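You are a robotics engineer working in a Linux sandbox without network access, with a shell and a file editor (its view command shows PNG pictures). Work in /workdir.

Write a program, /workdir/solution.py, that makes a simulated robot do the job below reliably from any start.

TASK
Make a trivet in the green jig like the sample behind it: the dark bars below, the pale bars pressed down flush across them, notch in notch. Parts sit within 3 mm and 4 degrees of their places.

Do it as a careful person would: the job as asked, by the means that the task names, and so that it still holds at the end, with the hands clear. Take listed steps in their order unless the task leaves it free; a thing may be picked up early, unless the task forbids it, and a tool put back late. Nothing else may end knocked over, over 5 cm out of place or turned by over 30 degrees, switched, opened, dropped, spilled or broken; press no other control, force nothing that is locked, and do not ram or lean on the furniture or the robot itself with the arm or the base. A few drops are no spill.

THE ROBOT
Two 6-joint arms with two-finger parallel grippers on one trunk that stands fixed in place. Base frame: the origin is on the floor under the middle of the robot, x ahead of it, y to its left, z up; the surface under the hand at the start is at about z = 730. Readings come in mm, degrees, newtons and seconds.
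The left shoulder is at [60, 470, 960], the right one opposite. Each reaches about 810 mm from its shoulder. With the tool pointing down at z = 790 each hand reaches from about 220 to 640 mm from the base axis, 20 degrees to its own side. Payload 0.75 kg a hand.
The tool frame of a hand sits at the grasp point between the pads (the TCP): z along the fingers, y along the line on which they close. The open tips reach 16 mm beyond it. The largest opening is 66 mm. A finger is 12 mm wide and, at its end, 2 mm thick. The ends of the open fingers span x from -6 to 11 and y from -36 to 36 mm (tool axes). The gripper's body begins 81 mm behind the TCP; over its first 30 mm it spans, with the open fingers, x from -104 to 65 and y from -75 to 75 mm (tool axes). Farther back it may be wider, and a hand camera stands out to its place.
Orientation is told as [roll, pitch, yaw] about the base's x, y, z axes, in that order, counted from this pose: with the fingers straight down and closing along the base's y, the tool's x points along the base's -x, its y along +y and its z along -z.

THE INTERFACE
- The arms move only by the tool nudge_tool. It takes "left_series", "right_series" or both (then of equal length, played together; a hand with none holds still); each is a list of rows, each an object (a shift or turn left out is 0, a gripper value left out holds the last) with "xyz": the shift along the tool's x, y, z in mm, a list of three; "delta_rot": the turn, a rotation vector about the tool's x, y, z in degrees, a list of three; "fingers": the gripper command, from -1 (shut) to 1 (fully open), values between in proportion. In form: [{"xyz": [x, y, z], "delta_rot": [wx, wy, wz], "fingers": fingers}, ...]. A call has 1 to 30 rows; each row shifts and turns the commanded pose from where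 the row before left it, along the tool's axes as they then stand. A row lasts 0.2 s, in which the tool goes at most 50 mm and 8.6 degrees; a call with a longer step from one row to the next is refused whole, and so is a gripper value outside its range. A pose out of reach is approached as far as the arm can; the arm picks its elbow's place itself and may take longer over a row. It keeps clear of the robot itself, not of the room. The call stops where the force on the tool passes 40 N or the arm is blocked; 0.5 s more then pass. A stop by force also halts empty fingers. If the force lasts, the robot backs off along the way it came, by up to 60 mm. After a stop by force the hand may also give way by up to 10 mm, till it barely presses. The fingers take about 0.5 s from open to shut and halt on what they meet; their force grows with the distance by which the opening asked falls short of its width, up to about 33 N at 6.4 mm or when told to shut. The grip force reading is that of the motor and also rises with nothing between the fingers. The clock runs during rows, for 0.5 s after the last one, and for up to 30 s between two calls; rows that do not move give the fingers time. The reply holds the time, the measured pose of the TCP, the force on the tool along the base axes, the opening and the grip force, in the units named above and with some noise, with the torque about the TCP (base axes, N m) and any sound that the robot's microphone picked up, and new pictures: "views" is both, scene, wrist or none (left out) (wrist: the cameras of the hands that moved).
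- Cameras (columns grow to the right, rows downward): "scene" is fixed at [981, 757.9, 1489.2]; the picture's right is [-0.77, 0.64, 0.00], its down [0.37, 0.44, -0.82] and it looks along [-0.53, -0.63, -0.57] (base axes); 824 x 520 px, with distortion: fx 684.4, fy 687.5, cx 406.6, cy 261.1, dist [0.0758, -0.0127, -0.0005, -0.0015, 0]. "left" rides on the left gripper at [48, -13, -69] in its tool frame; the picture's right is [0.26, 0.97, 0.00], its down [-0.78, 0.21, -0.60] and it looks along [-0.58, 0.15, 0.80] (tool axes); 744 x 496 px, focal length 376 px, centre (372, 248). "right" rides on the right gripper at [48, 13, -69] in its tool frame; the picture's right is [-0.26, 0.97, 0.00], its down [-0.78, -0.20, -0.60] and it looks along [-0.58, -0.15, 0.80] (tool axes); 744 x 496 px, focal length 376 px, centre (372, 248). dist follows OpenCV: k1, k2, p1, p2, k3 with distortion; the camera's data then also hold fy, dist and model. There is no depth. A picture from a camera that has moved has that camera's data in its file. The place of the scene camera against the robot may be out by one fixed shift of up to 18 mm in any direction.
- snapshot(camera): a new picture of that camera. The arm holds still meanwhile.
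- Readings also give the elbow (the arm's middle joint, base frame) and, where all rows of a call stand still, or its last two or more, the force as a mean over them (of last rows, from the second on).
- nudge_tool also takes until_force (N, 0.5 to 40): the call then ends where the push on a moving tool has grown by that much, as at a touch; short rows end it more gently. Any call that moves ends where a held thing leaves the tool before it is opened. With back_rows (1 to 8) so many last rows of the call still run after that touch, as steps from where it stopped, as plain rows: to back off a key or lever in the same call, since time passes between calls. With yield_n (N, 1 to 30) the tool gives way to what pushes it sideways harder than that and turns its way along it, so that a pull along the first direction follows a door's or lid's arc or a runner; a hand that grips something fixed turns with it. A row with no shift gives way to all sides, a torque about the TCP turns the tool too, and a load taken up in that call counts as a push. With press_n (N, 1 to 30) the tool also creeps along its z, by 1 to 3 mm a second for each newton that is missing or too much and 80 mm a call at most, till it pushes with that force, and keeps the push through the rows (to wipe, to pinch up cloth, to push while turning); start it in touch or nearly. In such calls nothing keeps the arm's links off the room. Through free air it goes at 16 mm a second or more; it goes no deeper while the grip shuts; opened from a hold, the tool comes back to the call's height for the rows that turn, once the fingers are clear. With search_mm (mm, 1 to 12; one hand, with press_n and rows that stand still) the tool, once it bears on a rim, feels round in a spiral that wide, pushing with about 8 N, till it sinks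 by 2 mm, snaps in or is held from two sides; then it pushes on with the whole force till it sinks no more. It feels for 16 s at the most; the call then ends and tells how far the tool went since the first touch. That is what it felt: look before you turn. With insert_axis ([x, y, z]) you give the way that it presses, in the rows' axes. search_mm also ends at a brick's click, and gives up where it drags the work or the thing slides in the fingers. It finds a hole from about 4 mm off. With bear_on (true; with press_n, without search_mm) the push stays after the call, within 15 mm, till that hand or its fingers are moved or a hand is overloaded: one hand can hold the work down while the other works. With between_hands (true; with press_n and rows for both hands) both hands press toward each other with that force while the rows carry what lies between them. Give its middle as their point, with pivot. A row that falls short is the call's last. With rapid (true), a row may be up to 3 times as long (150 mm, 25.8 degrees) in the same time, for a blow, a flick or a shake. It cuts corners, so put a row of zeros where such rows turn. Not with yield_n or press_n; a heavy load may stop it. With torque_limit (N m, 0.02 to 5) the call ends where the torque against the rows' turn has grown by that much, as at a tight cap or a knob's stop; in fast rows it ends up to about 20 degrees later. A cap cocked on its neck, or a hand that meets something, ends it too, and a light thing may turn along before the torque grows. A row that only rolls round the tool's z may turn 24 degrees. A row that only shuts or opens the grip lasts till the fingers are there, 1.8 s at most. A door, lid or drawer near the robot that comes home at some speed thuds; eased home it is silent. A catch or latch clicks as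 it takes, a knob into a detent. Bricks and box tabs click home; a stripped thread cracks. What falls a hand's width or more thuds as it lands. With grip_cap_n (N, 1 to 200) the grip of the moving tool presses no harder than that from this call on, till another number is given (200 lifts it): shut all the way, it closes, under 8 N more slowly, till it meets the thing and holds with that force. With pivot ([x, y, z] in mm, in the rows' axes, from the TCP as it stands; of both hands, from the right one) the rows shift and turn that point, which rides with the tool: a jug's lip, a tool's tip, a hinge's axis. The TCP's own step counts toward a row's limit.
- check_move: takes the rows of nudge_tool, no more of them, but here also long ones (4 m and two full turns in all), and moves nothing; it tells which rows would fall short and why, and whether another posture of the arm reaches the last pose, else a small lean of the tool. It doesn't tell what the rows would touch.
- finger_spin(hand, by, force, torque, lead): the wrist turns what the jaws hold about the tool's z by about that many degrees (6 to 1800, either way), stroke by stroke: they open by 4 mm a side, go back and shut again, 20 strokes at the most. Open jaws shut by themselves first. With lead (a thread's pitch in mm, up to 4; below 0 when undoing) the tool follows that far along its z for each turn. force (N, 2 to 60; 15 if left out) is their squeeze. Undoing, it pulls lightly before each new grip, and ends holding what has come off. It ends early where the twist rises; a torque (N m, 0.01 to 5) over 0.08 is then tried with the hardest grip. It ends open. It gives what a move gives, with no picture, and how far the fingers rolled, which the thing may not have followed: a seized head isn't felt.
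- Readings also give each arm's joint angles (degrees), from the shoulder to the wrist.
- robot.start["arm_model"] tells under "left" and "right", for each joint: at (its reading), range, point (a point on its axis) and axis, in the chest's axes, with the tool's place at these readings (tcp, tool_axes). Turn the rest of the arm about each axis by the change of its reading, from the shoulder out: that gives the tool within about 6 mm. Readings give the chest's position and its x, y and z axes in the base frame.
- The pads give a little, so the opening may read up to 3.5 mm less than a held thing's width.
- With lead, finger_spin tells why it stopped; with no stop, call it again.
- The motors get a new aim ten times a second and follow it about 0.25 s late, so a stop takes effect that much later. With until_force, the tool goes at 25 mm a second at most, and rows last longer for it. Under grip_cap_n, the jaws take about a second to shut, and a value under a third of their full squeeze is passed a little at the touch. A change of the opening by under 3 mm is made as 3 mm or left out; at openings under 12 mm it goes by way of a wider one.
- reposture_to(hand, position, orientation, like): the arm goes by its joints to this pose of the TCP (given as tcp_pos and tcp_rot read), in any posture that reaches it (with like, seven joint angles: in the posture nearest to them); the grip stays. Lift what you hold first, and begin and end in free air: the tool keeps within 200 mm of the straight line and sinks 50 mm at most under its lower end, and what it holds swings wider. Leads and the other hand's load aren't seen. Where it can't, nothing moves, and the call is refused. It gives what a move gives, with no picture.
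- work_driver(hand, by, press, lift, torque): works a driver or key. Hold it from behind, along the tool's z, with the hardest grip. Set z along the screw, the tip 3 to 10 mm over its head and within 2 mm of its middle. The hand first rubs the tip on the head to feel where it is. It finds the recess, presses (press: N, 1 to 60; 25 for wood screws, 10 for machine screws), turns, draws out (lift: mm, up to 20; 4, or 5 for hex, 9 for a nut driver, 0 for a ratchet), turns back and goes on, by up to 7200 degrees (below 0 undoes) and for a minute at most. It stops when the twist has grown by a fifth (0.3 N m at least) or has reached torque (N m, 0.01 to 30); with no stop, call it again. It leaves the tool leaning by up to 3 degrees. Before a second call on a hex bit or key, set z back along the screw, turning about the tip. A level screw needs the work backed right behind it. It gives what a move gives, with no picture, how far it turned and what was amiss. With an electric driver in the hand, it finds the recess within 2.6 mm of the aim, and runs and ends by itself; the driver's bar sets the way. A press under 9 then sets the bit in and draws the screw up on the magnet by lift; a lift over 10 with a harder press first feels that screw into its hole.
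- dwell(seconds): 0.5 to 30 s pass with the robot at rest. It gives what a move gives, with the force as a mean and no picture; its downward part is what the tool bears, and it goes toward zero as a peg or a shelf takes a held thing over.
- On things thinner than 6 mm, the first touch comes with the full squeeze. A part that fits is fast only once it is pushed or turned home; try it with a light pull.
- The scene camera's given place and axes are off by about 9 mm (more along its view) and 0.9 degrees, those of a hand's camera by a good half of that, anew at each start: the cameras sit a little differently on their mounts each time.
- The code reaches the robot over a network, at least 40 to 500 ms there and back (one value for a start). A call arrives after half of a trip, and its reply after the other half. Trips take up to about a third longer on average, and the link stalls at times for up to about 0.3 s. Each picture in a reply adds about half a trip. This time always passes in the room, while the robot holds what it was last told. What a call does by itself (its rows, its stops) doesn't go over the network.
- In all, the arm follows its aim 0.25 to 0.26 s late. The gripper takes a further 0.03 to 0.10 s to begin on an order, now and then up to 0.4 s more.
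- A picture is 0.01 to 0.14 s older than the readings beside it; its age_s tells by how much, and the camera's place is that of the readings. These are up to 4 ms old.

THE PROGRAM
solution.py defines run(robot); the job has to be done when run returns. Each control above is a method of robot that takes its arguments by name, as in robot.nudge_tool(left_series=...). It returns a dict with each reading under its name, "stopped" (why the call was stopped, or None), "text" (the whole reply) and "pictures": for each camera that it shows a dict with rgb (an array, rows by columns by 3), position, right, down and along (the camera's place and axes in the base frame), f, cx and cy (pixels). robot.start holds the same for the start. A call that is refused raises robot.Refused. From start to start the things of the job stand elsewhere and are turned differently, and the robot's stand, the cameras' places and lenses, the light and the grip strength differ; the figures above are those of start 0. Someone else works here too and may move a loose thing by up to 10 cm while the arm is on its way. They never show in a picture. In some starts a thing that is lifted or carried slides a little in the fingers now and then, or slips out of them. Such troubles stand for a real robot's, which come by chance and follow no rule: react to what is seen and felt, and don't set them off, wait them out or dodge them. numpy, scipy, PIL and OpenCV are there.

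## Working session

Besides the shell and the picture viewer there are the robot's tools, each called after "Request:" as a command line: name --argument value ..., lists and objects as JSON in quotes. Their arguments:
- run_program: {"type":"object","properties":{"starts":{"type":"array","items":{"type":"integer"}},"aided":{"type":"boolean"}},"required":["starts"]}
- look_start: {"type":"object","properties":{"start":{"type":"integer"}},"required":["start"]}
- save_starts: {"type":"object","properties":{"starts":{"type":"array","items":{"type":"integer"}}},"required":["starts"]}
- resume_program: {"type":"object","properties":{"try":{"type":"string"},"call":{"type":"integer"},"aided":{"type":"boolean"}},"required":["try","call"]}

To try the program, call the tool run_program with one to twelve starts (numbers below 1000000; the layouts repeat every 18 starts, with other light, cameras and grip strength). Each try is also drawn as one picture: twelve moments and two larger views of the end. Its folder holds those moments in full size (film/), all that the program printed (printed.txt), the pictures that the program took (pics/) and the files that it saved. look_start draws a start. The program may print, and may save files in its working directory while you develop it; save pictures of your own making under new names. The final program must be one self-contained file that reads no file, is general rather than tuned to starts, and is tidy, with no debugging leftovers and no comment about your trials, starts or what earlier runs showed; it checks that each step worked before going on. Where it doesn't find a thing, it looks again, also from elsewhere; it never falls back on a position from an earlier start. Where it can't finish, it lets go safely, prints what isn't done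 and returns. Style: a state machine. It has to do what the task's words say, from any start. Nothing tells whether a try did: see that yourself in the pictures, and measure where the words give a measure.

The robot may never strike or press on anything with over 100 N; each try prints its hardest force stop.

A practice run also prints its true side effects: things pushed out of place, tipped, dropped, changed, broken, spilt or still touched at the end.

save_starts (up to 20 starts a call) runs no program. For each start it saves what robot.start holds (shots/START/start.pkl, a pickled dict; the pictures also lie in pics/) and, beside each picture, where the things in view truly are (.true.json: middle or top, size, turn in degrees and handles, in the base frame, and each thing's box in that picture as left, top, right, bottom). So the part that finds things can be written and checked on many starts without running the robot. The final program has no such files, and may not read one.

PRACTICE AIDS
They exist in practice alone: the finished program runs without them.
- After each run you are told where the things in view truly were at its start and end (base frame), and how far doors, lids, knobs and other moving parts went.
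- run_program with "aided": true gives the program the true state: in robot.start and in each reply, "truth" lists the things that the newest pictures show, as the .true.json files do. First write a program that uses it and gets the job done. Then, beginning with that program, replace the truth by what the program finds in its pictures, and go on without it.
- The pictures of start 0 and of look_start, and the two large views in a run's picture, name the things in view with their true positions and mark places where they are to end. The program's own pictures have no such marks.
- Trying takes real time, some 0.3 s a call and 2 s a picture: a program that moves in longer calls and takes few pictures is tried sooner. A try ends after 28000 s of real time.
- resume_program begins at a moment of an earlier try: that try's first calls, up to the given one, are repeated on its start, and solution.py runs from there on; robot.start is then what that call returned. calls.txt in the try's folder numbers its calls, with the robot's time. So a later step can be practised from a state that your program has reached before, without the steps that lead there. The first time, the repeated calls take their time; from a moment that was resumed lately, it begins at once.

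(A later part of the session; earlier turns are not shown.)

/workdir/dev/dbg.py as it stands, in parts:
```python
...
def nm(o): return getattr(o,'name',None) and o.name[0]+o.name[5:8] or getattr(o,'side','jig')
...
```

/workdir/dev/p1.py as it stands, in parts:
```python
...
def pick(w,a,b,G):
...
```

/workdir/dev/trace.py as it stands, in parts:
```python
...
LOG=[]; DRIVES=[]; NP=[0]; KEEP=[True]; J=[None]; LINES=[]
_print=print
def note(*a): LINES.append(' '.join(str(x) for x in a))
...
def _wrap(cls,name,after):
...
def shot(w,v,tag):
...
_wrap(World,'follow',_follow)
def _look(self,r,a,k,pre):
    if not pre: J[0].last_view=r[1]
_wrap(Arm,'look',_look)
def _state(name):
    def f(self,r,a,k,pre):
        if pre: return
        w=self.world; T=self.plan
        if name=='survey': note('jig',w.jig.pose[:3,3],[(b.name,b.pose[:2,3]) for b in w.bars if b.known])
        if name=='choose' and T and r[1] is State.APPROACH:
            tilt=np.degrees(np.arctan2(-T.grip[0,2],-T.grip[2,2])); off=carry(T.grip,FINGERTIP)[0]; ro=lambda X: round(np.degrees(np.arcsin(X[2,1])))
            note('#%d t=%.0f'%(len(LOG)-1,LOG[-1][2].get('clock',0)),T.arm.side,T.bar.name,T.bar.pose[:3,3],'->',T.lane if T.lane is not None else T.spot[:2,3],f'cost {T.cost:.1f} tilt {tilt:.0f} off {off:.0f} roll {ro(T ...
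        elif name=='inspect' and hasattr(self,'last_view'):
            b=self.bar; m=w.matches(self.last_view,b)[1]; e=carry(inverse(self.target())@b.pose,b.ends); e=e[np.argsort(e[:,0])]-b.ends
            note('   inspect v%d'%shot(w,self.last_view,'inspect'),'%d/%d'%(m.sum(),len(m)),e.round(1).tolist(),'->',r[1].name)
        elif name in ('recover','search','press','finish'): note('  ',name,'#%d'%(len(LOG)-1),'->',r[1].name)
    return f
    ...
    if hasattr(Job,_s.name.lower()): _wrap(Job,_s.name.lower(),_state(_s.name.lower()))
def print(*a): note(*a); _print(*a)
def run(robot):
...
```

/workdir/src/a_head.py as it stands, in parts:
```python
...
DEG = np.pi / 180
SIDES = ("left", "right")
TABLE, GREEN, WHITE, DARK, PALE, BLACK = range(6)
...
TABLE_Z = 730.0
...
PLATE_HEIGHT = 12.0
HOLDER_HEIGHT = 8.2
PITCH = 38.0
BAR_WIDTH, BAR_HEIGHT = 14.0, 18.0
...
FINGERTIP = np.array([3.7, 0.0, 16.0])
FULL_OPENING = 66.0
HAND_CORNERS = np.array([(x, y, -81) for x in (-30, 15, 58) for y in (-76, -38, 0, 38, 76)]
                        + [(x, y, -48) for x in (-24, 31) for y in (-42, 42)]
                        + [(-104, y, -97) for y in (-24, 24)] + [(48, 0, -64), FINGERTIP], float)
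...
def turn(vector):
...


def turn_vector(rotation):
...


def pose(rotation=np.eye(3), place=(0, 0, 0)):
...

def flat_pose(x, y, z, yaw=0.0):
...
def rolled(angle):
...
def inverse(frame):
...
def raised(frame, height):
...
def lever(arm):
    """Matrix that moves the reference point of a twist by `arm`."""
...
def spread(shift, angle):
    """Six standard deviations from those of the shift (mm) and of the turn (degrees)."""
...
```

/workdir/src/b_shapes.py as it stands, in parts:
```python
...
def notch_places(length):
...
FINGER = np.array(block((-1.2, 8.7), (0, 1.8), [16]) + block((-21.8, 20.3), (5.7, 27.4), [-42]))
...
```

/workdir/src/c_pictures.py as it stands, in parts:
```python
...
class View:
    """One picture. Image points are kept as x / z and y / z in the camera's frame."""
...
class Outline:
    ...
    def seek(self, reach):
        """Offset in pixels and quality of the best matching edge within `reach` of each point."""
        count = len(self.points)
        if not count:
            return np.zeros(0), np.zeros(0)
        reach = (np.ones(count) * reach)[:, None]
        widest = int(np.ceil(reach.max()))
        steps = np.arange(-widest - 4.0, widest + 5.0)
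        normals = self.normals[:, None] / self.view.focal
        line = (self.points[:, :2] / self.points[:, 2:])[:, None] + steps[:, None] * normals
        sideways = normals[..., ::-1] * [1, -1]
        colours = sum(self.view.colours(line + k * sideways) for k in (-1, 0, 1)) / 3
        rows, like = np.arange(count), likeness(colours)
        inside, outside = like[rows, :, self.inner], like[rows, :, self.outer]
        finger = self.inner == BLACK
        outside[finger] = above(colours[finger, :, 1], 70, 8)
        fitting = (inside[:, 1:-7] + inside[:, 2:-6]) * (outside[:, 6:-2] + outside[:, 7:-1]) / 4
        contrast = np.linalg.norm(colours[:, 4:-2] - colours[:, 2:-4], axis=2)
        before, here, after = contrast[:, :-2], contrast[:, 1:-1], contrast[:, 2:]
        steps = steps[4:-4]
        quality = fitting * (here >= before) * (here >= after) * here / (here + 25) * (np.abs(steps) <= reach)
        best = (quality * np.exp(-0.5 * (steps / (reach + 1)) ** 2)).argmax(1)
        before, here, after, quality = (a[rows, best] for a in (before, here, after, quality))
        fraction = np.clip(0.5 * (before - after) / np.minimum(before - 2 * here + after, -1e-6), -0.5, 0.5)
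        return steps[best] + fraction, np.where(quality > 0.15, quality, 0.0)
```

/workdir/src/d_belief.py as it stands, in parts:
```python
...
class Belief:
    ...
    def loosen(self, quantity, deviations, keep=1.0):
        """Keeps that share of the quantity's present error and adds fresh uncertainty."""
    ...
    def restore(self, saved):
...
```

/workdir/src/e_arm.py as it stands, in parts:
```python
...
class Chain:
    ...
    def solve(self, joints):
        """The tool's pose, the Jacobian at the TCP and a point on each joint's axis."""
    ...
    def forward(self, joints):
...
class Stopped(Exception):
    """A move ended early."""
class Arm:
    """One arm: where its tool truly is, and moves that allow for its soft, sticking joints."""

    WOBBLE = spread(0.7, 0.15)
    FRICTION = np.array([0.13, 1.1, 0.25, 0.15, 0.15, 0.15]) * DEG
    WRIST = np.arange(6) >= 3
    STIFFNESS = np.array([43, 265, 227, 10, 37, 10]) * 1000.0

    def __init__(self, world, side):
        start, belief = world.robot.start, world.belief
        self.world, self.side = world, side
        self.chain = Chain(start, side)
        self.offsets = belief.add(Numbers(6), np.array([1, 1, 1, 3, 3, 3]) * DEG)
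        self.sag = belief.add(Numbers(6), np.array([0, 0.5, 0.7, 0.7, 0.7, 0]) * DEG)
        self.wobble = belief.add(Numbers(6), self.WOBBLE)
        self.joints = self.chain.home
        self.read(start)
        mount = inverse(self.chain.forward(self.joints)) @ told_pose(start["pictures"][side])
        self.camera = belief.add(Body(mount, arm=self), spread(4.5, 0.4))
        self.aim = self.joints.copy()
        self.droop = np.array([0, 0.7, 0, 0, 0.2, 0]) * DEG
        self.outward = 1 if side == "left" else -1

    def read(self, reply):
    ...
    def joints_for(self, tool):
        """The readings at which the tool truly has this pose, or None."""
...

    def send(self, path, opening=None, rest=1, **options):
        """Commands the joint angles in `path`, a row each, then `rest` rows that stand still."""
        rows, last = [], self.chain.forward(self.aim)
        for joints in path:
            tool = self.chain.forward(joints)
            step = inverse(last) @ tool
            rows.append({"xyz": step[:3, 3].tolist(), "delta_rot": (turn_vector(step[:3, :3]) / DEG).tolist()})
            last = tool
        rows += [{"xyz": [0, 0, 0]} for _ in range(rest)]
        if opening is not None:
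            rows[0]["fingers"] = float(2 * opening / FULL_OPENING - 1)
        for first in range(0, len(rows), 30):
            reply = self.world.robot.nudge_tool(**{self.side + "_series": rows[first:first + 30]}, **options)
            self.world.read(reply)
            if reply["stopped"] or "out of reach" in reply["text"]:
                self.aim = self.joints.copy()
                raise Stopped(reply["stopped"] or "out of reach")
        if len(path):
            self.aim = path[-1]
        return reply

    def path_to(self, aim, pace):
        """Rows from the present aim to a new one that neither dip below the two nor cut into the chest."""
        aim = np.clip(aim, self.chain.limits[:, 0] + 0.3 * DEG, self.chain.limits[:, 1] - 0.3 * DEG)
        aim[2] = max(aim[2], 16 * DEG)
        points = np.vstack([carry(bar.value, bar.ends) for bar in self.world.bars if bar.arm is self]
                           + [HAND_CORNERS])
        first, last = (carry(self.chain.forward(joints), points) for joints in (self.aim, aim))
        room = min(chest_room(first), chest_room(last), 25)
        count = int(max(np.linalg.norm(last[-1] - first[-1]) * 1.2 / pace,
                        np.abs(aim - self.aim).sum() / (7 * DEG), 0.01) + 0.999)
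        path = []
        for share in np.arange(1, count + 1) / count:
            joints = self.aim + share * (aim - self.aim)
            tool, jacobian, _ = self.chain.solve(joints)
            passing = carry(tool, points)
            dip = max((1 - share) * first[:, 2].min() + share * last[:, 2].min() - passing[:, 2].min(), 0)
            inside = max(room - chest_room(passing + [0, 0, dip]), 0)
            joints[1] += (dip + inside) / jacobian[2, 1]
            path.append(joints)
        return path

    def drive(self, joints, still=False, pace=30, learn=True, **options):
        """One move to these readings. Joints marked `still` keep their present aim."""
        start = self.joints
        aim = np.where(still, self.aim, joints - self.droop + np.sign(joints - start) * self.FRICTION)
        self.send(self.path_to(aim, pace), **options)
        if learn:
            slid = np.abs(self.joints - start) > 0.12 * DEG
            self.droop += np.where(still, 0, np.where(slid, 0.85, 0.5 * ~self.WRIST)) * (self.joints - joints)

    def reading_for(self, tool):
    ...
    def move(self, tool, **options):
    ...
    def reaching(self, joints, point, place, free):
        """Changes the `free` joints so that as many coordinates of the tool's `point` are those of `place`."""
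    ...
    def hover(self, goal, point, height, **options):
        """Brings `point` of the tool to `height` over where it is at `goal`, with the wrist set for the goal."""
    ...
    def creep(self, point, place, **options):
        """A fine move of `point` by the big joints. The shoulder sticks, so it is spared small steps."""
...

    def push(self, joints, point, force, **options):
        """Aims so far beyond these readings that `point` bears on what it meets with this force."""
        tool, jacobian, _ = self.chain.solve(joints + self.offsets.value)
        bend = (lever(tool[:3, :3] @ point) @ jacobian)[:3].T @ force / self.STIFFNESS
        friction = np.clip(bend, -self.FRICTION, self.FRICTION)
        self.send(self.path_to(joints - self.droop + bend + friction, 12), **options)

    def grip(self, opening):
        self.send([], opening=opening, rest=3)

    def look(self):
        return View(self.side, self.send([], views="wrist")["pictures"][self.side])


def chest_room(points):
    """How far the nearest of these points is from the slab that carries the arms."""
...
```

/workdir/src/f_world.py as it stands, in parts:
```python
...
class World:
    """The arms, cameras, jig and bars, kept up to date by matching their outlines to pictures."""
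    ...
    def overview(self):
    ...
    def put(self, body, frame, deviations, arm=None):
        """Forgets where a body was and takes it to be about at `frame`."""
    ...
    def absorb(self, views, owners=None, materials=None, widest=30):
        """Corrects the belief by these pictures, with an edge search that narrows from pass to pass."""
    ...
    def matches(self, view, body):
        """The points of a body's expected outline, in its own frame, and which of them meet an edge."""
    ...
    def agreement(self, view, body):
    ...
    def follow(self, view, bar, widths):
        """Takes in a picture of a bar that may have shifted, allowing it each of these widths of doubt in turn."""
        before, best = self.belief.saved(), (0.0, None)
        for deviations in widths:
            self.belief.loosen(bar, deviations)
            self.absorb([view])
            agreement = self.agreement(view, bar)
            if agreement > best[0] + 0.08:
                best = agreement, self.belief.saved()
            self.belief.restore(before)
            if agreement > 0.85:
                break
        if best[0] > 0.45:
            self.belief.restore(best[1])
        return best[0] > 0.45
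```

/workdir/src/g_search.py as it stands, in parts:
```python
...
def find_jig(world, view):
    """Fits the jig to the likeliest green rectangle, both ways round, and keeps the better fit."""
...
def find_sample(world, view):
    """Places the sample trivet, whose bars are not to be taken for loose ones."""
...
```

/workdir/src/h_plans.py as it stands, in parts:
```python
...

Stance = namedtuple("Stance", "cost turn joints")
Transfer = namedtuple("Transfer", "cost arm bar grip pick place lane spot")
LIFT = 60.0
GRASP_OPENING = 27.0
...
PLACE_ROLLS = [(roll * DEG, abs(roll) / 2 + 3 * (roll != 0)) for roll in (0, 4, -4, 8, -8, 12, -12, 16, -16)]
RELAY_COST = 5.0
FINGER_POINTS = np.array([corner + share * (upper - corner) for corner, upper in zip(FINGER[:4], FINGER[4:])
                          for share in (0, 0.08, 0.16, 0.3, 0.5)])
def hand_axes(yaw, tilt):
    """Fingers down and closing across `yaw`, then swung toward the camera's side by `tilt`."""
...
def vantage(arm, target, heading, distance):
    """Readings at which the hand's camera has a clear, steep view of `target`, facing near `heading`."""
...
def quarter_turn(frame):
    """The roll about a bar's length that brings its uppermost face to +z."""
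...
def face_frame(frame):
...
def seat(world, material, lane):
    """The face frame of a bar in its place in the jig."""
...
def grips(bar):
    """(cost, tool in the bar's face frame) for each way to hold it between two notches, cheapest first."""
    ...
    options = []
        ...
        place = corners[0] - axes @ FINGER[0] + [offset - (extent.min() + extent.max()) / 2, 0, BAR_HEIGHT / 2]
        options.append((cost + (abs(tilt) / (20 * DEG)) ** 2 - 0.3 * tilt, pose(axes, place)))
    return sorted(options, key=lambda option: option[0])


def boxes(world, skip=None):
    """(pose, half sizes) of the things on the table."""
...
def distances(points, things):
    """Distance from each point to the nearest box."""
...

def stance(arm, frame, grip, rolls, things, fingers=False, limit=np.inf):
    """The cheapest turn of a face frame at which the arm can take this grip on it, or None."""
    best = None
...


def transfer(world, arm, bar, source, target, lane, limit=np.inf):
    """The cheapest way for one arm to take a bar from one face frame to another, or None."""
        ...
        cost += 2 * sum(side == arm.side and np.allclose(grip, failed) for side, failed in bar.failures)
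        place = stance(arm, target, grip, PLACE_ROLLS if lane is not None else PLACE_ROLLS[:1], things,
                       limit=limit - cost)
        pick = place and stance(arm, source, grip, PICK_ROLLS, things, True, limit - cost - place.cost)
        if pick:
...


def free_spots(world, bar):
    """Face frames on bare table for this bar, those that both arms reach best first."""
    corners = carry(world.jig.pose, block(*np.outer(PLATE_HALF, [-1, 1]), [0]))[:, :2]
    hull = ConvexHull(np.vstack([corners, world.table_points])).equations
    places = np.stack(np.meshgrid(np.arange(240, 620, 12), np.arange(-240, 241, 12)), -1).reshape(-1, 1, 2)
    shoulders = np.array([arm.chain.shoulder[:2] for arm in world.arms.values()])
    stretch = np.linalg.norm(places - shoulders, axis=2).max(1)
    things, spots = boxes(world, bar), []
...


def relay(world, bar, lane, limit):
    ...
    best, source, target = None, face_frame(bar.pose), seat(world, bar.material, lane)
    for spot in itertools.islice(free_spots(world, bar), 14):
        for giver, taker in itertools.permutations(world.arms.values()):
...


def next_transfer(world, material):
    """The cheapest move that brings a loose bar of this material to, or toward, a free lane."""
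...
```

View /workdir/pics/m.png

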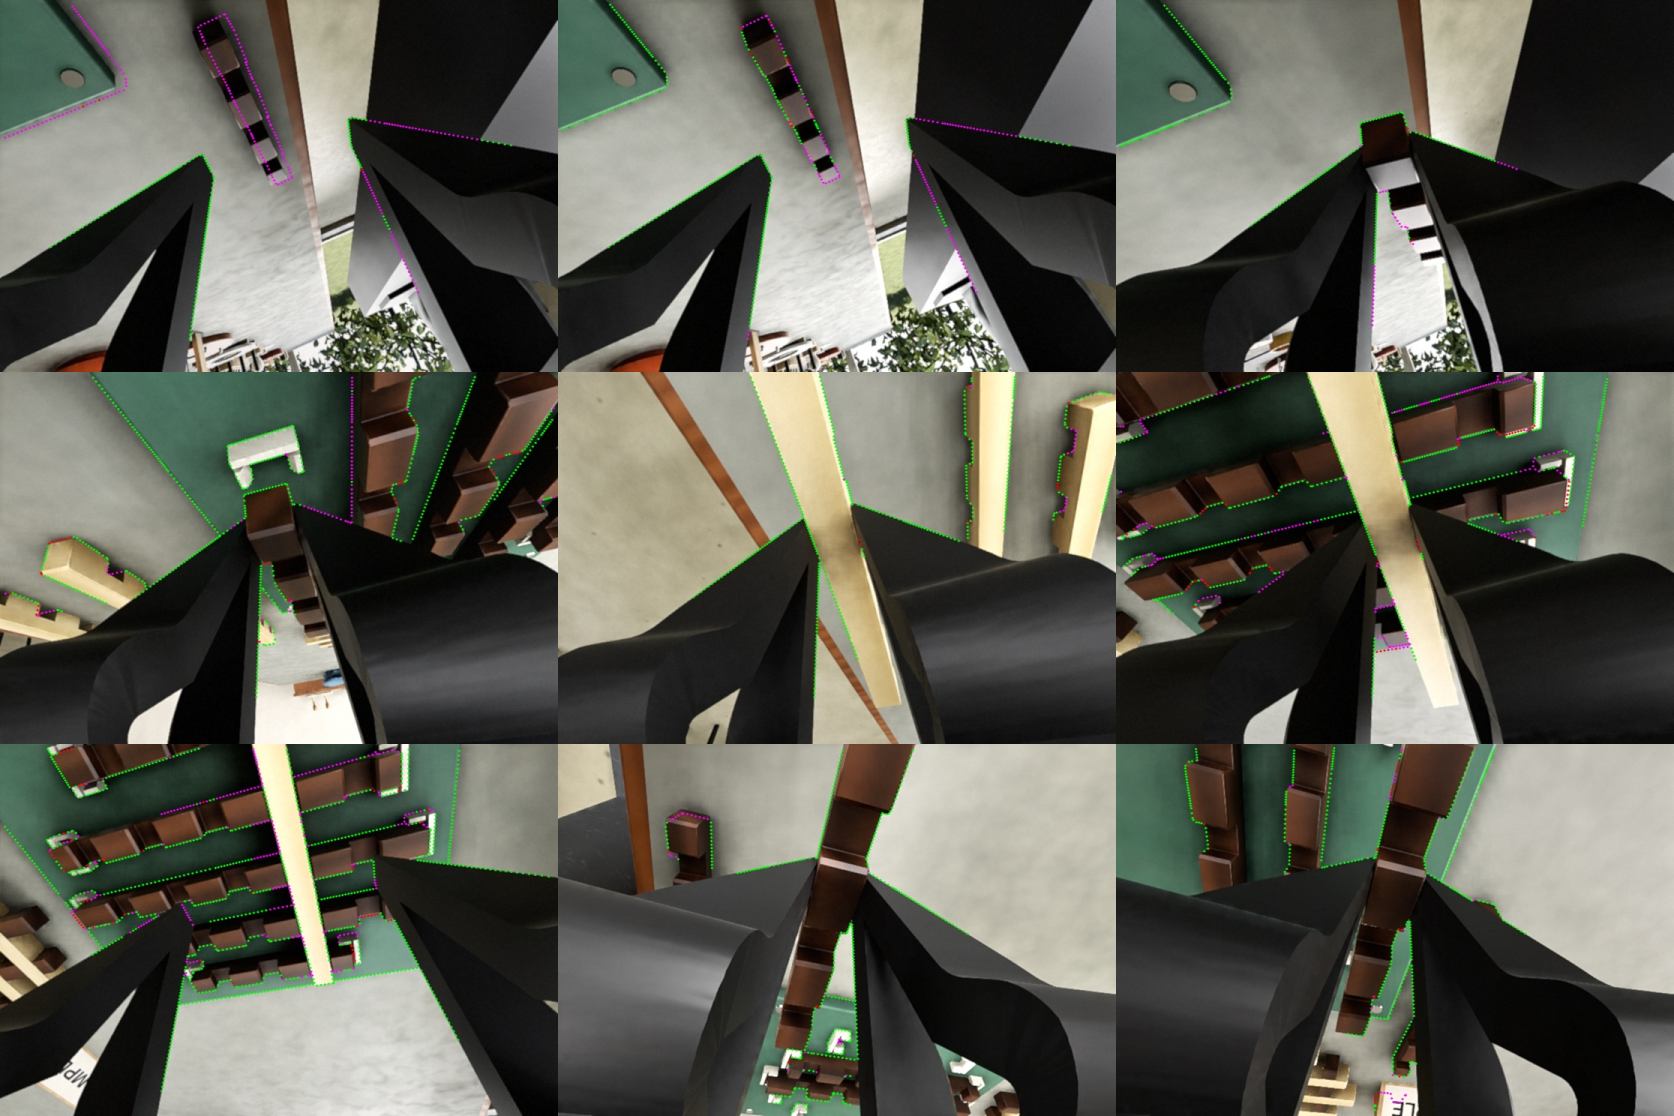

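```bash
cd /workdir; python3 - <<'E'
p='src/c_pictures.py'; s=open(p).read()
s=s.replace('''        finger = self.inner == BLACK
''','''        finger, glossy = self.inner == BLACK, np.isin(self.inner, (DARK, PALE))
        inside[glossy] = np.maximum(inside[glossy], 0.4 * like[glossy, :, TABLE])
''')
open(p,'w').write(s)

p='src/e_arm.py'; s=open(p).read()
s=s.replace("WOBBLE = spread(0.7, 0.15)","WOBBLE = spread(1.1, 0.2)")
s=s.replace('''    def send(self, path, opening=None, rest=1, **options):''','''    def send(self, path, opening=None, rest=1, look=False):''')
s=s.replace('''            reply = self.world.robot.nudge_tool(**{self.side + "_series": rows[first:first + 30]}, **options)
''','''            options = {"views": "wrist"} if look and first + 30 >= len(rows) else {}
            reply = self.world.robot.nudge_tool(**{self.side + "_series": rows[first:first + 30]}, **options)
''')
s=s.replace('''            self.aim = path[-1]
        return reply
''','''            self.aim = path[-1]
        if look:
            self.view = View(self.side, reply["pictures"][self.side])
''')
s=s.replace('''
    def look(self):
        return View(self.side, self.send([], views="wrist")["pictures"][self.side])
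''','')
s=s.replace("        self.aim = self.joints.copy()\n        self.droop","        self.aim, self.view = self.joints.copy(), None\n        self.droop")
s=s.replace('''        count = int(max(np.linalg.norm(last[-1] - first[-1]) * 1.2 / pace,
                        np.abs(aim - self.aim).sum() / (7 * DEG), 0.01) + 0.999)
''','''        rates = np.array([self.chain.solve(self.aim + share * (aim - self.aim))[1] @ (aim - self.aim)
                          for share in np.linspace(0, 1, 5)])
        count = int(max(np.linalg.norm(rates[:, :3], axis=1).max() / pace,
                        np.linalg.norm(rates[:, 3:], axis=1).max() / (7 * DEG), 0.01) + 0.999)
''')
s=s.replace('''        """Commands the joint angles in `path`, a row each, then `rest` rows that stand still."""''','''        """Commands the joint angles in `path`, a row each, and rests; with `look` it then takes a picture."""''')
s=s.replace("pace=30, learn=True","pace=34, learn=True")
s=s.replace('''    def push(self, joints, point, force, **options):
        """Aims so far beyond these readings that `point` bears on what it meets with this force."""
        tool, jacobian, _ = self.chain.solve(joints + self.offsets.value)
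        bend = (lever(tool[:3, :3] @ point) @ jacobian)[:3].T @ force / self.STIFFNESS
        friction = np.clip(bend, -self.FRICTION, self.FRICTION)
        self.send(self.path_to(joints - self.droop + bend + friction, 12), **options)
''','''    def push(self, joints, point, force, shifts=()):
        """Aims so far beyond these readings that `point` bears down with this force; rubs about by `shifts`."""
        tool, jacobian, _ = self.chain.solve(joints + self.offsets.value)
        jacobian = lever(tool[:3, :3] @ point) @ jacobian
        bend = -force * jacobian[2] / self.STIFFNESS
        aim = joints - self.droop + bend + np.clip(bend, -self.FRICTION, self.FRICTION)
        rubbing = [aim + np.linalg.solve(jacobian, np.r_[shift, np.zeros(4)]) for shift in shifts]
        self.send(self.path_to(aim, 8) + rubbing)
''')
s=s.replace("        self.send([], opening=opening, rest=3)","        self.send([], opening=opening, rest=2)")
open(p,'w').write(s)

p='src/f_world.py'; s=open(p).read()
s=s.replace('''        if best[0] > 0.45:
            self.belief.restore(best[1])
        return best[0] > 0.45
''','''        if best[0] > 0.4:
            self.belief.restore(best[1])
        return best[0] > 0.4
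''')
open(p,'w').write(s)

p='src/h_plans.py'; s=open(p).read()
s=s.replace("(abs(tilt) / (20 * DEG)) ** 2 - 0.3 * tilt","(tilt / ((22 if tilt > 0 else 17) * DEG)) ** 2")
i=s.index("def stance("); j=s.index("def transfer(")
s=s[:i]+'''def finger_room(tool, opening, things):
    points = np.vstack([(FINGER_POINTS + [0, opening / 2, 0]) * [1, sign, 1] for sign in (-1, 1)])
    return distances(carry(tool, points), things).min()


def strain(arm, tool, things):
    """A price for how near the arm comes to its limits at this pose and above it; infinite beyond them."""
    joints = arm.joints_for(tool)
    slack = arm.chain.slack(joints)
    if slack < DEG:
        return np.inf
    slack = min(slack, arm.chain.slack(arm.joints_for(raised(tool, LIFT))))
    hand = carry(tool, HAND_CORNERS)
    room = min(chest_room(hand), chest_room(carry(arm.chain.forward(joints), HAND_CORNERS)))
    if slack < DEG or room < 6 or hand[:-1, 2].min() < TABLE_Z + 14 or distances(hand[:-1], things).min() < 8:
        return np.inf
    return max(5 - slack / DEG, 0) * 0.7 + max(14 - room, 0) * 0.3 + 0.05 * abs(joints[5])


def stance(arm, frame, grip, rolls, things, opening=None, limit=np.inf):
    """The cheapest turn of a face frame at which the arm can take this grip on it, or None."""
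    best = None
    for (roll, cost), flip in itertools.product(rolls, (0, np.pi)):
        if cost >= limit:
            break
        turned = flat_pose(0, 0, 0, flip) @ rolled(roll)
        cost += strain(arm, frame @ turned @ grip, things)
        if opening and cost < limit:
            cost += 3 * max(4 - finger_room(frame @ turned @ grip, opening, things), 0)
        if cost < limit:
            best, limit = Stance(cost, turned), cost
    return best


'''+s[j:]
s=s.replace('"cost turn joints"','"cost turn"')
s=s.replace("PICK_ROLLS, things, True, limit","PICK_ROLLS, things, GRASP_OPENING, limit")
s=s.replace("PLACE_ROLLS if lane is not None else PLACE_ROLLS[:1], things,\n                       limit=limit - cost)","LEVEL if lane is None else PLACE_ROLLS, things, limit=limit - cost)")
s=s.replace("RELAY_COST = 5.0","LEVEL = [(0.0, 0.0)]\nRELAY_COST = 4.0")
s=s.rstrip()+'''


def pressing_pose(world, place, first):
    """(arm, tool, point of its shut fingertips) for pressing on a place with the least lean, or None."""
    things, options = boxes(world), []
    tips = np.vstack([FINGER[:4], FINGER[:4] * [1, -1, 1]])
    for arm, lean in itertools.product(world.arms.values(), np.array([0, 10, 18, 25, 31, 37, 43]) * DEG):
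        outward = np.arctan2(*(place - arm.chain.shoulder)[1::-1])
        for yaw, price in ((np.arctan2(*-arm.tool[1::-1, 0]), 0.0), (outward, 0.5)):
            axes = hand_axes(outward, -lean) @ turn([0, 0, outward - yaw])
            heights = tips @ axes[2]
            point = tips[heights < heights.min() + 0.5].mean(0)
            tool = pose(axes, place - axes @ point)
            cost = price + (lean / (20 * DEG)) ** 2 + 2.5 * (arm is not first) + strain(arm, tool, things)
            options.append((cost, (arm, tool, point)))
    cost, best = min(options, key=lambda option: option[0])
    return best if np.isfinite(cost) else None


'''
open(p,'w').write(s)
E
cat > src/i_job.py <<'E'
# ---------------------------------------------------------------- the job

State = enum.Enum("State", "SURVEY SEARCH CHOOSE APPROACH GRASP CARRY LOWER RELEASE INSPECT PRESS "
                           "VERIFY RECOVER FINISH DONE")


class Job:
    """The state machine: each state is the method of that name, which returns the next state."""

    # Views of the table: place from the jig's middle (ahead, outward), the hand's heading and its distance.
    SIGHTS = ((0, 0, -40, 380), (60, 230, 0, 340), (0, 60, 180, 280), (-150, 200, 180, 330),
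              (-170, 220, -90, 330), (-170, 90, -90, 330), (50, 220, -90, 350), (50, 300, 180, 350),
              (-60, 330, -45, 360), (140, 180, -30, 330), (-170, -40, -135, 350))
    # Doubts about a bar's pose: none, nudged on the table, steady or slid in the fingers, in its lane.
    UNMOVED = np.zeros(6)
    NUDGED = spread([3, 3, 0], [0, 0, 2])
    STEADY = spread([0.1, 0, 0.1], [0.1, 0.1, 0])
    SLID = spread([4, 0.1, 3], [0.5, 5, 0.3])
    SEATED = spread([0.5, 0.5, 3], [1, 1, 0.5])

    def __init__(self, robot):
        self.world = World(robot)
        self.plan = self.arm = self.bar = self.gripped_face = None
        self.setbacks = self.attempts = self.reviews = 0
        self.faults = []

    def run(self):
        state = State.SURVEY
        while state is not State.DONE:
            try:
                state = getattr(self, state.name.lower())()
            except Stopped as reason:
                print("Setback in %s: %s" % (state.name, reason))
                self.setbacks += 1
                state = State.RECOVER if self.setbacks < 8 else State.FINISH if self.setbacks < 12 else State.DONE

    # Helpers.

    def take_up(self, arm):
        """Makes this the working arm and parks any other out of its way."""
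        for other in self.world.arms.values():
            tool = pose(hand_axes(-0.3 * other.outward, 0), (290, 440 * other.outward, 960))
            if other is not arm and np.linalg.norm(other.tool[:3, 3] - tool[:3, 3]) > 40:
                self.lift(other)
                other.move(tool, opening=FULL_OPENING)
        self.arm = arm

    @staticmethod
    def lift(arm, height=LIFT, **options):
        """Raises the hand straight up until its fingertips are this far above the finished trivet."""
        tip = carry(arm.tool, FINGERTIP)
        top = TABLE_Z + PLATE_HEIGHT + BAR_HEIGHT + height
        if tip[2] < top - 8 or options:
            joints = arm.joints_for(raised(arm.tool, top - tip[2]))
            if joints is None:
                joints = arm.reaching(arm.joints, FINGERTIP, np.r_[tip[:2], top], [0, 1, 2])
            arm.drive(joints, pace=20, learn=False, **options)

    def look_at(self, arm, place, heading, distance):
        """A picture of a place, with the hand facing `heading` degrees outward; None if out of reach."""
        joints = vantage(arm, place, heading * arm.outward * DEG, distance)
        if joints is None:
            return None
        self.take_up(arm)
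        self.lift(arm)
        arm.drive(joints, opening=FULL_OPENING, look=True)
        return arm.view

    def sight(self, arm, ahead, outward, heading, distance):
        return self.look_at(arm, carry(self.world.jig.pose, [ahead, outward * arm.outward, 0]), heading, distance)

    def missing(self):
        return [bar for bar in self.world.bars if not bar.known]

    def pick_goal(self):
        return face_frame(self.bar.pose) @ self.plan.pick @ self.plan.grip

    def target(self):
        return self.plan.spot if self.plan.lane is None else seat(self.world, self.bar.material, self.plan.lane)

    def place_goal(self):
        return self.target() @ self.plan.place @ inverse(self.bar.value @ self.gripped_face)

    def miss(self, goal, point):
        return carry(self.arm.tool, point) - carry(goal, point)

    def descend(self, goal, point, heights, tolerance, **options):
        """Steps down to these heights over the goal and lines up at the last of them."""
        for height in heights:
            self.arm.creep(point, carry(raised(goal, height), point), **options)
        for _ in range(4):
            miss = self.miss(goal, point)
            if np.linalg.norm(miss[:2]) < tolerance and miss[2] < heights[-1] + 2:
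                return
            self.arm.creep(point, carry(raised(goal, min(heights[-1], miss[2])), point))

    def watch_load(self):
        if self.arm.opening < 9:
            raise Stopped("the bar has slipped out")
        if not self.world.follow(self.arm.view, self.bar, (self.STEADY, self.SLID, 3 * self.SLID)):
            raise Stopped("the bar is not seen in the fingers")

    def misfit(self, bar):
        """How far the worse end of a bar lies beside its place in the jig, and how far above it."""
        ends = carry(inverse(seat(self.world, bar.material, bar.lane)) @ bar.pose, bar.ends)
        ends = ends[np.argsort(ends[:, 0])] - bar.ends
        return np.abs(ends[:, :2]).max(), ends[:, 2].max()

    # States.

    def survey(self):
        """Finds the jig, the sample and the bars, and learns each arm's errors on the way."""
        world = self.world
        self.take_up(None)
        view = world.overview()
        find_jig(world, view)
        find_sample(world, view)
        for side in SIDES[::-1]:
            arm = world.arms[side]
            for number, view in enumerate(filter(None, (self.sight(arm, *sight) for sight in self.SIGHTS[:4]))):
                if number == 0:
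                    world.absorb([view], [arm], None, 50)
                    world.absorb([view], [world.jig], [GREEN], 100)
                world.absorb([view], None, None, 40)
                find_sample(world, view)
                find_bars(world, view)
                world.absorb([view])
        return State.CHOOSE

    def search_views(self):
        """Pictures of where the missing bars last were, then of the whole table, then of each part of it."""
        world = self.world
        for bar in world.bars:
            for heading in (-90, 0, 180, -135, -45) if bar.pose[2, 3] > TABLE_Z else ():
                if not bar.known:
                    place = np.r_[bar.pose[:2, 3], TABLE_Z]
                    yield self.look_at(world.arms[SIDES[int(place[1] < 0)]], place, heading, 330)
        self.take_up(None)
        yield world.overview()
        for side in SIDES[::1 if self.missing()[0].material == DARK else -1]:
            for sight in self.SIGHTS[4:] + self.SIGHTS[:4]:
                yield self.sight(world.arms[side], *sight)

    def search(self):
        for view in filter(None, self.search_views()):
            self.world.absorb([view])
            find_bars(self.world, view)
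            if not self.missing():
                return State.CHOOSE
        return State.FINISH

    def choose(self):
        """Picks the next bar to move; the dark ones all go in before the first pale one."""
        loose = [bar for bar in self.world.bars if bar.lane is None]
        if not loose:
            return State.VERIFY
        if self.missing():
            return State.SEARCH
        self.plan = next_transfer(self.world, loose[0].material)
        if self.plan is None:
            return State.FINISH
        self.bar, self.attempts = self.plan.bar, 0
        return State.APPROACH

    def approach(self):
        """Comes over the bar and makes sure that it still lies there."""
        world, arm, bar = self.world, self.plan.arm, self.bar
        self.take_up(arm)
        self.lift(arm)
        arm.move(raised(self.pick_goal(), 85), opening=50, look=True)
        bar.known = world.follow(arm.view, bar, (self.NUDGED, 3 * self.NUDGED))
        if bar.known:
            arm.hover(self.pick_goal(), FINGERTIP, 32, look=True)
            bar.known = world.follow(arm.view, bar, (self.UNMOVED, self.NUDGED))
        return State.GRASP if bar.known else State.CHOOSE

    def grasp(self):
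        world, arm, bar, goal = self.world, self.arm, self.bar, self.pick_goal()
        self.descend(goal, FINGERTIP, [17], 2.5, opening=GRASP_OPENING)
        self.descend(goal, FINGERTIP, [6, 0], 1.4)
        if self.miss(goal, FINGERTIP)[2] > 3.5:
            raise Stopped("the fingers did not get down beside the bar")
        arm.grip(0)
        if not 10 < arm.opening < 21:
            raise Stopped("the fingers did not close on the bar")
        self.gripped_face = quarter_turn(bar.pose) @ flat_pose(0, 0, 0, np.pi * (self.plan.pick[0, 0] < 0))
        face = inverse(arm.tool) @ bar.pose @ self.gripped_face
        squared = pose(turn([0, np.arctan2(-face[2, 0], face[0, 0]), 0]), face[:3, 3] * [1, 0, 1])
        roll = abs(self.plan.pick[2, 1]) / DEG
        world.put(bar, squared @ inverse(self.gripped_face),
                  spread([0.7, 0.4, 1 + roll / 10], [1.5 + roll / 4, 1 + roll / 10, 0.7]), arm)
        arm.move(raised(arm.tool, LIFT), pace=20, look=True)
        return State.CARRY

    def fit_to_place(self):
        """Whether the bar, as it now sits in the fingers, can go to its place."""
        things, goal = boxes(self.world), self.place_goal()
        return (self.arm.chain.slack(self.arm.joints_for(goal)) > -DEG
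                and finger_room(raised(goal, 3), BAR_WIDTH + 4, things) > 0
                and carry(goal, FINGERTIP)[2] > self.target()[2, 3] - BAR_HEIGHT / 2 - 1)

    def choose_rest(self):
        """Changes the plan to laying the bar on the table, from where it can be gripped anew."""
        arm, bar, things = self.arm, self.bar, boxes(self.world)
        grip = inverse(bar.value @ self.gripped_face)
        for spot in itertools.islice(free_spots(self.world, bar, [arm]), 200):
            place = stance(arm, spot, grip, LEVEL, things, limit=2)
            if place:
                self.plan = self.plan._replace(place=place.turn, lane=None, spot=spot)
                return
        raise Stopped("there is no room to lay the bar down")

    def carry(self):
        self.watch_load()
        if self.attempts > 2 or not self.fit_to_place():
            self.choose_rest()
        self.arm.move(raised(self.place_goal(), LIFT), look=True)
        self.watch_load()
        return State.LOWER if self.fit_to_place() else State.CARRY

    def lower(self):
        """Lines the bar up by eye just above its place, lowers it and pushes it in."""
        arm, bar, in_jig = self.arm, self.bar, self.plan.lane is not None
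        rim = 0 if not in_jig else HOLDER_HEIGHT if bar.material == DARK else BAR_HEIGHT
        for height in (28, 15) if in_jig else (18,):
            arm.hover(raised(self.place_goal(), rim / 2), bar.value[:3, 3], rim / 2 + height, look=True)
            self.watch_load()
        goal, middle = self.place_goal(), bar.value[:3, 3]
        self.descend(goal, middle, [rim + 9, rim + 3.5] if in_jig else [6], 1.0 if in_jig else 3)
        for height in np.arange(rim - 4, 3, -7):
            arm.creep(middle, carry(raised(goal, height), middle), learn=False)
        joints = arm.reading_for(goal)
        arm.push(joints, middle, 5 if in_jig else 1.5)
        if in_jig and self.miss(goal, middle)[2] > 6.5:
            angles = np.arange(1, 17) * np.pi / 4
            arm.push(joints, middle, 4, 5 * np.sin(angles / 4)[:, None] * np.c_[np.cos(angles), np.sin(angles)])
        if in_jig and self.miss(goal, middle)[2] > 2:
            arm.push(joints, middle, 10)
        if self.miss(goal, middle)[2] > (7.3 if in_jig else 5):
            raise Stopped("the bar did not go down")
        return State.RELEASE

    def release(self):
        world, arm, bar = self.world, self.arm, self.bar
        arm.push(arm.joints, FINGERTIP, 0)
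        arm.grip(GRASP_OPENING + arm.opening - BAR_WIDTH)
        if arm.opening < 20:
            arm.grip(GRASP_OPENING + 4)
        face = bar.pose @ self.gripped_face
        if self.plan.lane is None:
            frame, doubt = flat_pose(*face[:2, 3], self.target()[2, 3], np.arctan2(*face[1::-1, 0])), self.NUDGED
        else:
            frame, doubt = self.target() @ flat_pose(0, 0, 0, np.pi * (self.plan.place[0, 0] < 0)), self.SEATED
        world.put(bar, frame @ inverse(self.gripped_face), doubt)
        bar.lane = self.plan.lane
        self.lift(arm, 15)
        self.lift(arm, 65, opening=FULL_OPENING, look=True)
        return State.INSPECT

    def inspect(self):
        """Sees whether the bar lies as it should now that the fingers are off it."""
        bar = self.bar
        bar.known = self.world.follow(self.arm.view, bar, (self.UNMOVED, spread(3, 2)))
        if bar.lane is None:
            return State.CHOOSE
        beside, above = self.misfit(bar)
        if not bar.known or beside > 2.8:
            bar.lane, bar.known = None, False
            return State.CHOOSE
        return State.PRESS if bar.material == PALE or above > 2 else State.CHOOSE

    def press(self):
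        """Presses the bar flush with the shut fingertips, over its outer crossings."""
        world, bar = self.world, self.bar
        reach = notch_places(bar.length)[-1] if bar.material == PALE else min(1.5 * PITCH, bar.length / 2 - 8)
        for force in (17, 24):
            heights = []
            for along in (reach, -reach):
                place = carry(seat(world, bar.material, bar.lane), [along, 0, BAR_HEIGHT / 2])
                chosen = pressing_pose(world, place, self.arm)
                if chosen is None:
                    continue
                heights.append(self.press_on(*chosen, force))
            if max(heights, default=0) < 1.5:
                break
        self.lift(self.arm)
        return State.CHOOSE

    def press_on(self, arm, goal, point, force):
        """Presses with `point` at the goal and tells how far above it the fingertips stayed."""
        if arm is not self.arm or arm.opening > 5 or np.linalg.norm(turn_vector(goal[:3, :3].T @ arm.tool[:3, :3])) > 0.3:
            self.take_up(arm)
            self.lift(arm)
            arm.move(raised(goal, 45), opening=0, look=True)
            self.world.absorb([arm.view])
        arm.hover(goal, point, 20)
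        self.descend(goal, point, [9], 2)
        arm.push(arm.reading_for(goal), point, force)
        height = self.miss(goal, point)[2]
        arm.move(raised(goal, 22), learn=False)
        return height

    def verify(self):
        """Looks the finished trivet over from both sides and presses down whatever stands proud."""
        world = self.world
        seen = dict.fromkeys(world.bars, 0.0)
        for bar in world.bars:
            world.belief.loosen(bar, self.SEATED / 2)
        for side in sorted(SIDES, key=lambda side: world.arms[side] is not self.arm):
            for view in filter(None, (self.sight(world.arms[side], 0, 0, heading, 260) for heading in (-135, -45))):
                world.absorb([view])
                seen = {bar: max(share, world.agreement(view, bar)) for bar, share in seen.items()}
        self.seen = seen
        self.faults = [bar for bar in world.bars if seen[bar] < 0.4 or max(self.misfit(bar)) > 2]
        self.reviews += 1
        proud = [bar for bar in self.faults if bar.material == PALE and seen[bar] >= 0.4]
        if proud and self.reviews < 4:
            self.bar = proud[0]
            return State.PRESS
        return State.FINISH

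    def recover(self):
        """Gets the hand clear after a setback and goes on from what it now holds."""
        arm, bar = self.arm, self.bar
        if arm is None or bar is None:
            return State.SURVEY
        if bar.arm is arm and arm.opening > 9:
            if self.plan.lane is not None and np.linalg.norm(self.miss(self.place_goal(), bar.value[:3, 3])) < 7.3:
                return State.RELEASE
            self.attempts += 1
            self.lift(arm, 45, look=True)
            return State.CARRY
        if bar.lane is None:
            bar.failures.append((arm.side, self.plan.grip))
            bar.value, bar.arm, bar.known = bar.pose, None, False
        arm.grip(max(arm.opening + 8, GRASP_OPENING))
        self.lift(arm)
        return State.PRESS if bar.lane is not None and bar.material == PALE else State.CHOOSE

    def finish(self):
        self.take_up(None)
        for bar in self.world.bars:
            if bar.lane is None or bar in self.faults:
                print("Not done: the %s is not in its place." % bar.name)
        return State.DONE


def run(robot):
    Job(robot).run()
E
python3 - <<'E'
p='/workdir/src/h_plans.py'; s=open(p).read()
s=s.replace('''def free_spots(world, bar):
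    """Face frames on bare table for this bar, those that both arms reach best first."""''','''def free_spots(world, bar, arms):
    """Face frames on bare table for this bar, those that these arms reach best first."""''')
s=s.replace("for arm in world.arms.values()])\n    stretch","for arm in arms])\n    stretch")
s=s.replace("free_spots(world, bar), 14","free_spots(world, bar, world.arms.values()), 14")
s=s.replace("np.arange(-240, 241, 12)","np.arange(-336, 337, 12)")
open(p,'w').write(s)
p='/workdir/dev/trace.py'; s=open(p).read()
s=s.replace('''def _look(self,r,a,k,pre):
    if not pre: J[0].last_view=r[1]
_wrap(Arm,'look',_look)
''','''def _press_on(self,r,a,k,pre):
    if not pre: note('   press_on',a[0].side,'lean %.0f'%np.degrees(np.arccos(-a[1][2,2])),'force',a[3],'h %.1f'%r[1])
_wrap(Job,'press_on',_press_on)
def _sight(self,r,a,k,pre):
    if not pre and r[1] is not None: SEEN.append(r[1])
SEEN=[]
_wrap(Job,'look_at',_sight)
_fb=find_bars
def find_bars(w,v):
    k=[b for b in w.bars if not b.known]; _fb(w,v)
    note('   find v%d'%shot(w,v,'find'),v.camera,[(nm(b),b.pose[:3,3].round().tolist()) for b in k if b.known])
''')
s=s.replace('''        elif name=='inspect' and hasattr(self,'last_view'):
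            b=self.bar; m=w.matches(self.last_view,b)[1]; e=carry(inverse(self.target())@b.pose,b.ends); e=e[np.argsort(e[:,0])]-b.ends
            note('   inspect v%d'%shot(w,self.last_view,'inspect'),'%d/%d'%(m.sum(),len(m)),e.round(1).tolist(),'->',r[1].name)
''','''        elif name=='inspect':
            b=self.bar; e=carry(inverse(self.target())@b.pose,b.ends); e=e[np.argsort(e[:,0])]-b.ends
            note('   inspect',e.round(1).tolist(),'->',r[1].name)
        elif name=='verify':
            note('   verify v%d'%shot(w,self.arm.view,'verify'),[(nm(b),round(self.seen[b],2),np.round(self.misfit(b),1).tolist()) for b in w.bars],'->',r[1].name)
            for a_ in w.arms.values(): note('   calib',a_.offsets.value/DEG,a_.sag.value/DEG,a_.droop/DEG,w.stand.value)
''')
s=s.replace("if name=='survey': note('jig',w.jig.pose[:3,3],[(b.name,b.pose[:2,3]) for b in w.bars if b.known])","if name=='survey': note('jig',w.jig.pose[:3,3],'t',LOG[-1][2].get('clock'))")
s=s.replace("def print(*a): note(*a); _print(*a)","def print(*a): note(*a); _print(' '.join(map(str,a))[-900:] if 'Traceback' in str(a[0]) or 'File' in str(a[0]) else str(a[0])[:110])")
open(p,'w').write(s)
E
dev/mk
```

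```text
(no output)
```

Request:
run_program --starts '[8,0,17]'

```text
start 8: the program ran to its end; ended at 141 s after 66 calls; force stops 0; side effects: none; picture: runs/008_start8/film.png
truly, at the start (base frame, mm): long trivet bar middle [462.0, 212.0, 739.0], turned -7.0 degrees; medium trivet bar middle [527.0, 154.0, 739.0], turned -1.0 degrees; medium trivet bar middle [461.0, 277.0, 739.0], turned 5.0 degrees; short trivet bar middle [239.0, 176.0, 739.0], turned -86.0 degrees; short trivet bar middle [305.0, 235.0, 739.0], turned -87.0 degrees; long trivet bar middle [495.0, -188.0, 739.0], turned -4.0 degrees; medium trivet bar middle [546.0, -137.0, 739.0], turned -1.0 degrees; medium trivet bar middle [449.0, -263.0, 739.0], turned -6.0 degrees; short trivet bar middle [272.0, -249.0, 739.0], turned -97.0 degrees; short trivet bar middle [249.0, -99.0, 739.0], turned -98.0 degrees; tea light middle [510.0, 497.0, 738.0], turned -90.0 degrees; sample sign middle [690.0, 205.0, 750.0], turned -90.0 degrees; burner cup middle [510.0, 575.0, 739.0], turned -90.0 degrees; fondue pot middle [669.0, 535.0, 765.0], turned 0.0 degrees; sample trivet middle [690.0, 10.0, 739.0], turned -90.0 degrees; fondue fork middle [524.0, 660.0, 818.0], turned -90.0 degrees
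truly, at the end (base frame, mm): long trivet bar middle [420.0, 10.0, 751.0], turned 0.0 degrees; medium trivet bar middle [527.0, 154.0, 739.0], turned -1.0 degrees; medium trivet bar middle [420.0, 48.0, 751.0], turned 0.0 degrees; short trivet bar middle [239.0, 176.0, 739.0], turned -86.0 degrees; short trivet bar middle [330.0, 270.0, 737.0], turned -91.0 degrees; long trivet bar middle [495.0, -188.0, 739.0], turned -4.0 degrees; medium trivet bar middle [546.0, -137.0, 739.0], turned -1.0 degrees; medium trivet bar middle [449.0, -263.0, 739.0], turned -6.0 degrees; short trivet bar middle [272.0, -249.0, 739.0], turned -97.0 degrees; short trivet bar middle [249.0, -99.0, 739.0], turned -98.0 degrees; tea light middle [510.0, 497.0, 738.0], turned -90.0 degrees; fondue fork middle [524.0, 660.0, 818.0], turned -90.0 degrees; burner cup middle [510.0, 575.0, 739.0], turned -90.0 degrees; fondue fork middle [568.0, 660.0, 818.0], turned -90.0 degrees; fondue fork middle [612.0, 660.0, 818.0], turned -90.0 degrees; fondue pot middle [669.0, 535.0, 765.0], turned 0.0 degrees
Setback in CARRY: the bar is not seen in the fingers
Setback in CARRY: the bar is not seen in the fingers
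Setback in CARRY: the bar is not seen in the fingers
Setback in CARRY: the bar is not seen in the fingers
Setback in CARRY: the bar is not seen in the fingers
Setback in CARRY: the bar is not seen in the fingers
Setback in CARRY: the bar is not seen in the fingers
Setback in CARRY: the bar is not seen in the fingers
Not done: the dark 124 mm bar is not in its place.
Not done: the dark 190 mm bar is not in its place.
Not done: the dark 124 mm bar is not in its place.
Not done: the pale 124 mm bar is not in its place.
Not done: the pale 190 mm bar is not in its place.
Not done: the pale 218 mm bar is not in its place.
Not done: the pale 190 mm bar is not in its place.
Not done: the pale 124 mm bar is not in its place.
calls 67 clock 140.6 real 177 cpu 22

start 0: the program ran to its end; ended at 575 s after 318 calls; force stops 0; side effects: none; picture: runs/008_start0/film.png
truly, at the start (base frame, mm): long trivet bar middle [484.0, 120.0, 739.0], turned -4.0 degrees; medium trivet bar middle [549.0, 51.0, 739.0], turned 0.0 degrees; medium trivet bar middle [524.0, 180.0, 739.0], turned 12.0 degrees; short trivet bar middle [245.0, 53.0, 739.0], turned -95.0 degrees; short trivet bar middle [295.0, 142.0, 739.0], turned -93.0 degrees; long trivet bar middle [478.0, -305.0, 739.0], turned -2.0 degrees; medium trivet bar middle [538.0, -258.0, 739.0], turned 175.0 degrees; medium trivet bar middle [488.0, -369.0, 739.0], turned -2.0 degrees; short trivet bar middle [262.0, -335.0, 739.0], turned -81.0 degrees; short trivet bar middle [321.0, -344.0, 739.0], turned -101.0 degrees; tea light middle [510.0, 397.0, 738.0], turned -90.0 degrees; sample sign middle [690.0, 105.0, 750.0], turned -90.0 degrees; burner cup middle [510.0, 475.0, 739.0], turned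 -90.0 degrees; fondue pot middle [670.0, 435.0, 765.0], turned 0.0 degrees; fondue fork middle [524.0, 560.0, 818.0], turned -90.0 degrees; sample trivet middle [690.0, -90.0, 739.0], turned -90.0 degrees
truly, at the end (base frame, mm): long trivet bar middle [419.0, -91.0, 751.0], turned 0.0 degrees; medium trivet bar middle [419.0, -129.0, 751.0], turned 0.0 degrees; medium trivet bar middle [419.0, -53.0, 751.0], turned 0.0 degrees; short trivet bar middle [420.0, -166.0, 751.0], turned 0.0 degrees; short trivet bar middle [420.0, -14.0, 751.0], turned 180.0 degrees; long trivet bar middle [420.0, -90.0, 751.0], turned 90.0 degrees; medium trivet bar middle [458.0, -90.0, 751.0], turned -90.0 degrees; medium trivet bar middle [382.0, -90.0, 751.0], turned 90.0 degrees; short trivet bar middle [495.0, -91.0, 751.0], turned -90.0 degrees; short trivet bar middle [344.0, -91.0, 751.0], turned -90.0 degrees; fondue fork middle [524.0, 560.0, 818.0], turned -90.0 degrees; tea light middle [510.0, 397.0, 738.0], turned -90.0 degrees; burner cup middle [510.0, 475.0, 739.0], turned -90.0 degrees; fondue fork middle [568.0, 560.0, 818.0], turned -90.0 degrees; fork holder middle [590.0, 560.0, 773.0], turned 0.0 degrees; fondue pot middle [670.0, 435.0, 765.0], turned 0.0 degrees
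Setback in LOWER: the bar did not go down
Setback in LOWER: the bar did not go down
calls 319 clock 574.9 real 728 cpu 42

start 17: the program ran to its end; ended at 860 s after 405 calls; force stops 0; side effects: none; picture: runs/008_start17/film.png
truly, at the start (base frame, mm): long trivet bar middle [597.0, 210.0, 739.0], turned 5.0 degrees; medium trivet bar middle [578.0, 171.0, 739.0], turned 0.0 degrees; medium trivet bar middle [602.0, 298.0, 739.0], turned 19.0 degrees; short trivet bar middle [351.0, 178.0, 739.0], turned -96.0 degrees; short trivet bar middle [404.0, 229.0, 739.0], turned -96.0 degrees; long trivet bar middle [578.0, -195.0, 739.0], turned 5.0 degrees; medium trivet bar middle [550.0, -134.0, 739.0], turned 0.0 degrees; medium trivet bar middle [563.0, -244.0, 739.0], turned -7.0 degrees; short trivet bar middle [323.0, -181.0, 739.0], turned -90.0 degrees; short trivet bar middle [385.0, -204.0, 739.0], turned -115.0 degrees
truly, at the end (base frame, mm): long trivet bar middle [520.0, 10.0, 751.0], turned 0.0 degrees; medium trivet bar middle [520.0, 48.0, 751.0], turned 0.0 degrees; medium trivet bar middle [520.0, -28.0, 751.0], turned 0.0 degrees; short trivet bar middle [520.0, 86.0, 751.0], turned 0.0 degrees; short trivet bar middle [520.0, -66.0, 751.0], turned 0.0 degrees; long trivet bar middle [519.0, 10.0, 751.0], turned 90.0 degrees; medium trivet bar middle [557.0, 10.0, 751.0], turned 90.0 degrees; medium trivet bar middle [482.0, 10.0, 751.0], turned 90.0 degrees; short trivet bar middle [596.0, 10.0, 751.0], turned -90.0 degrees; short trivet bar middle [444.0, 10.0, 751.0], turned -90.0 degrees; tea light middle [610.0, 497.0, 738.0], turned -90.0 degrees; burner cup middle [610.0, 575.0, 739.0], turned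 -90.0 degrees
calls 406 clock 860.0 real 981 cpu 57
```

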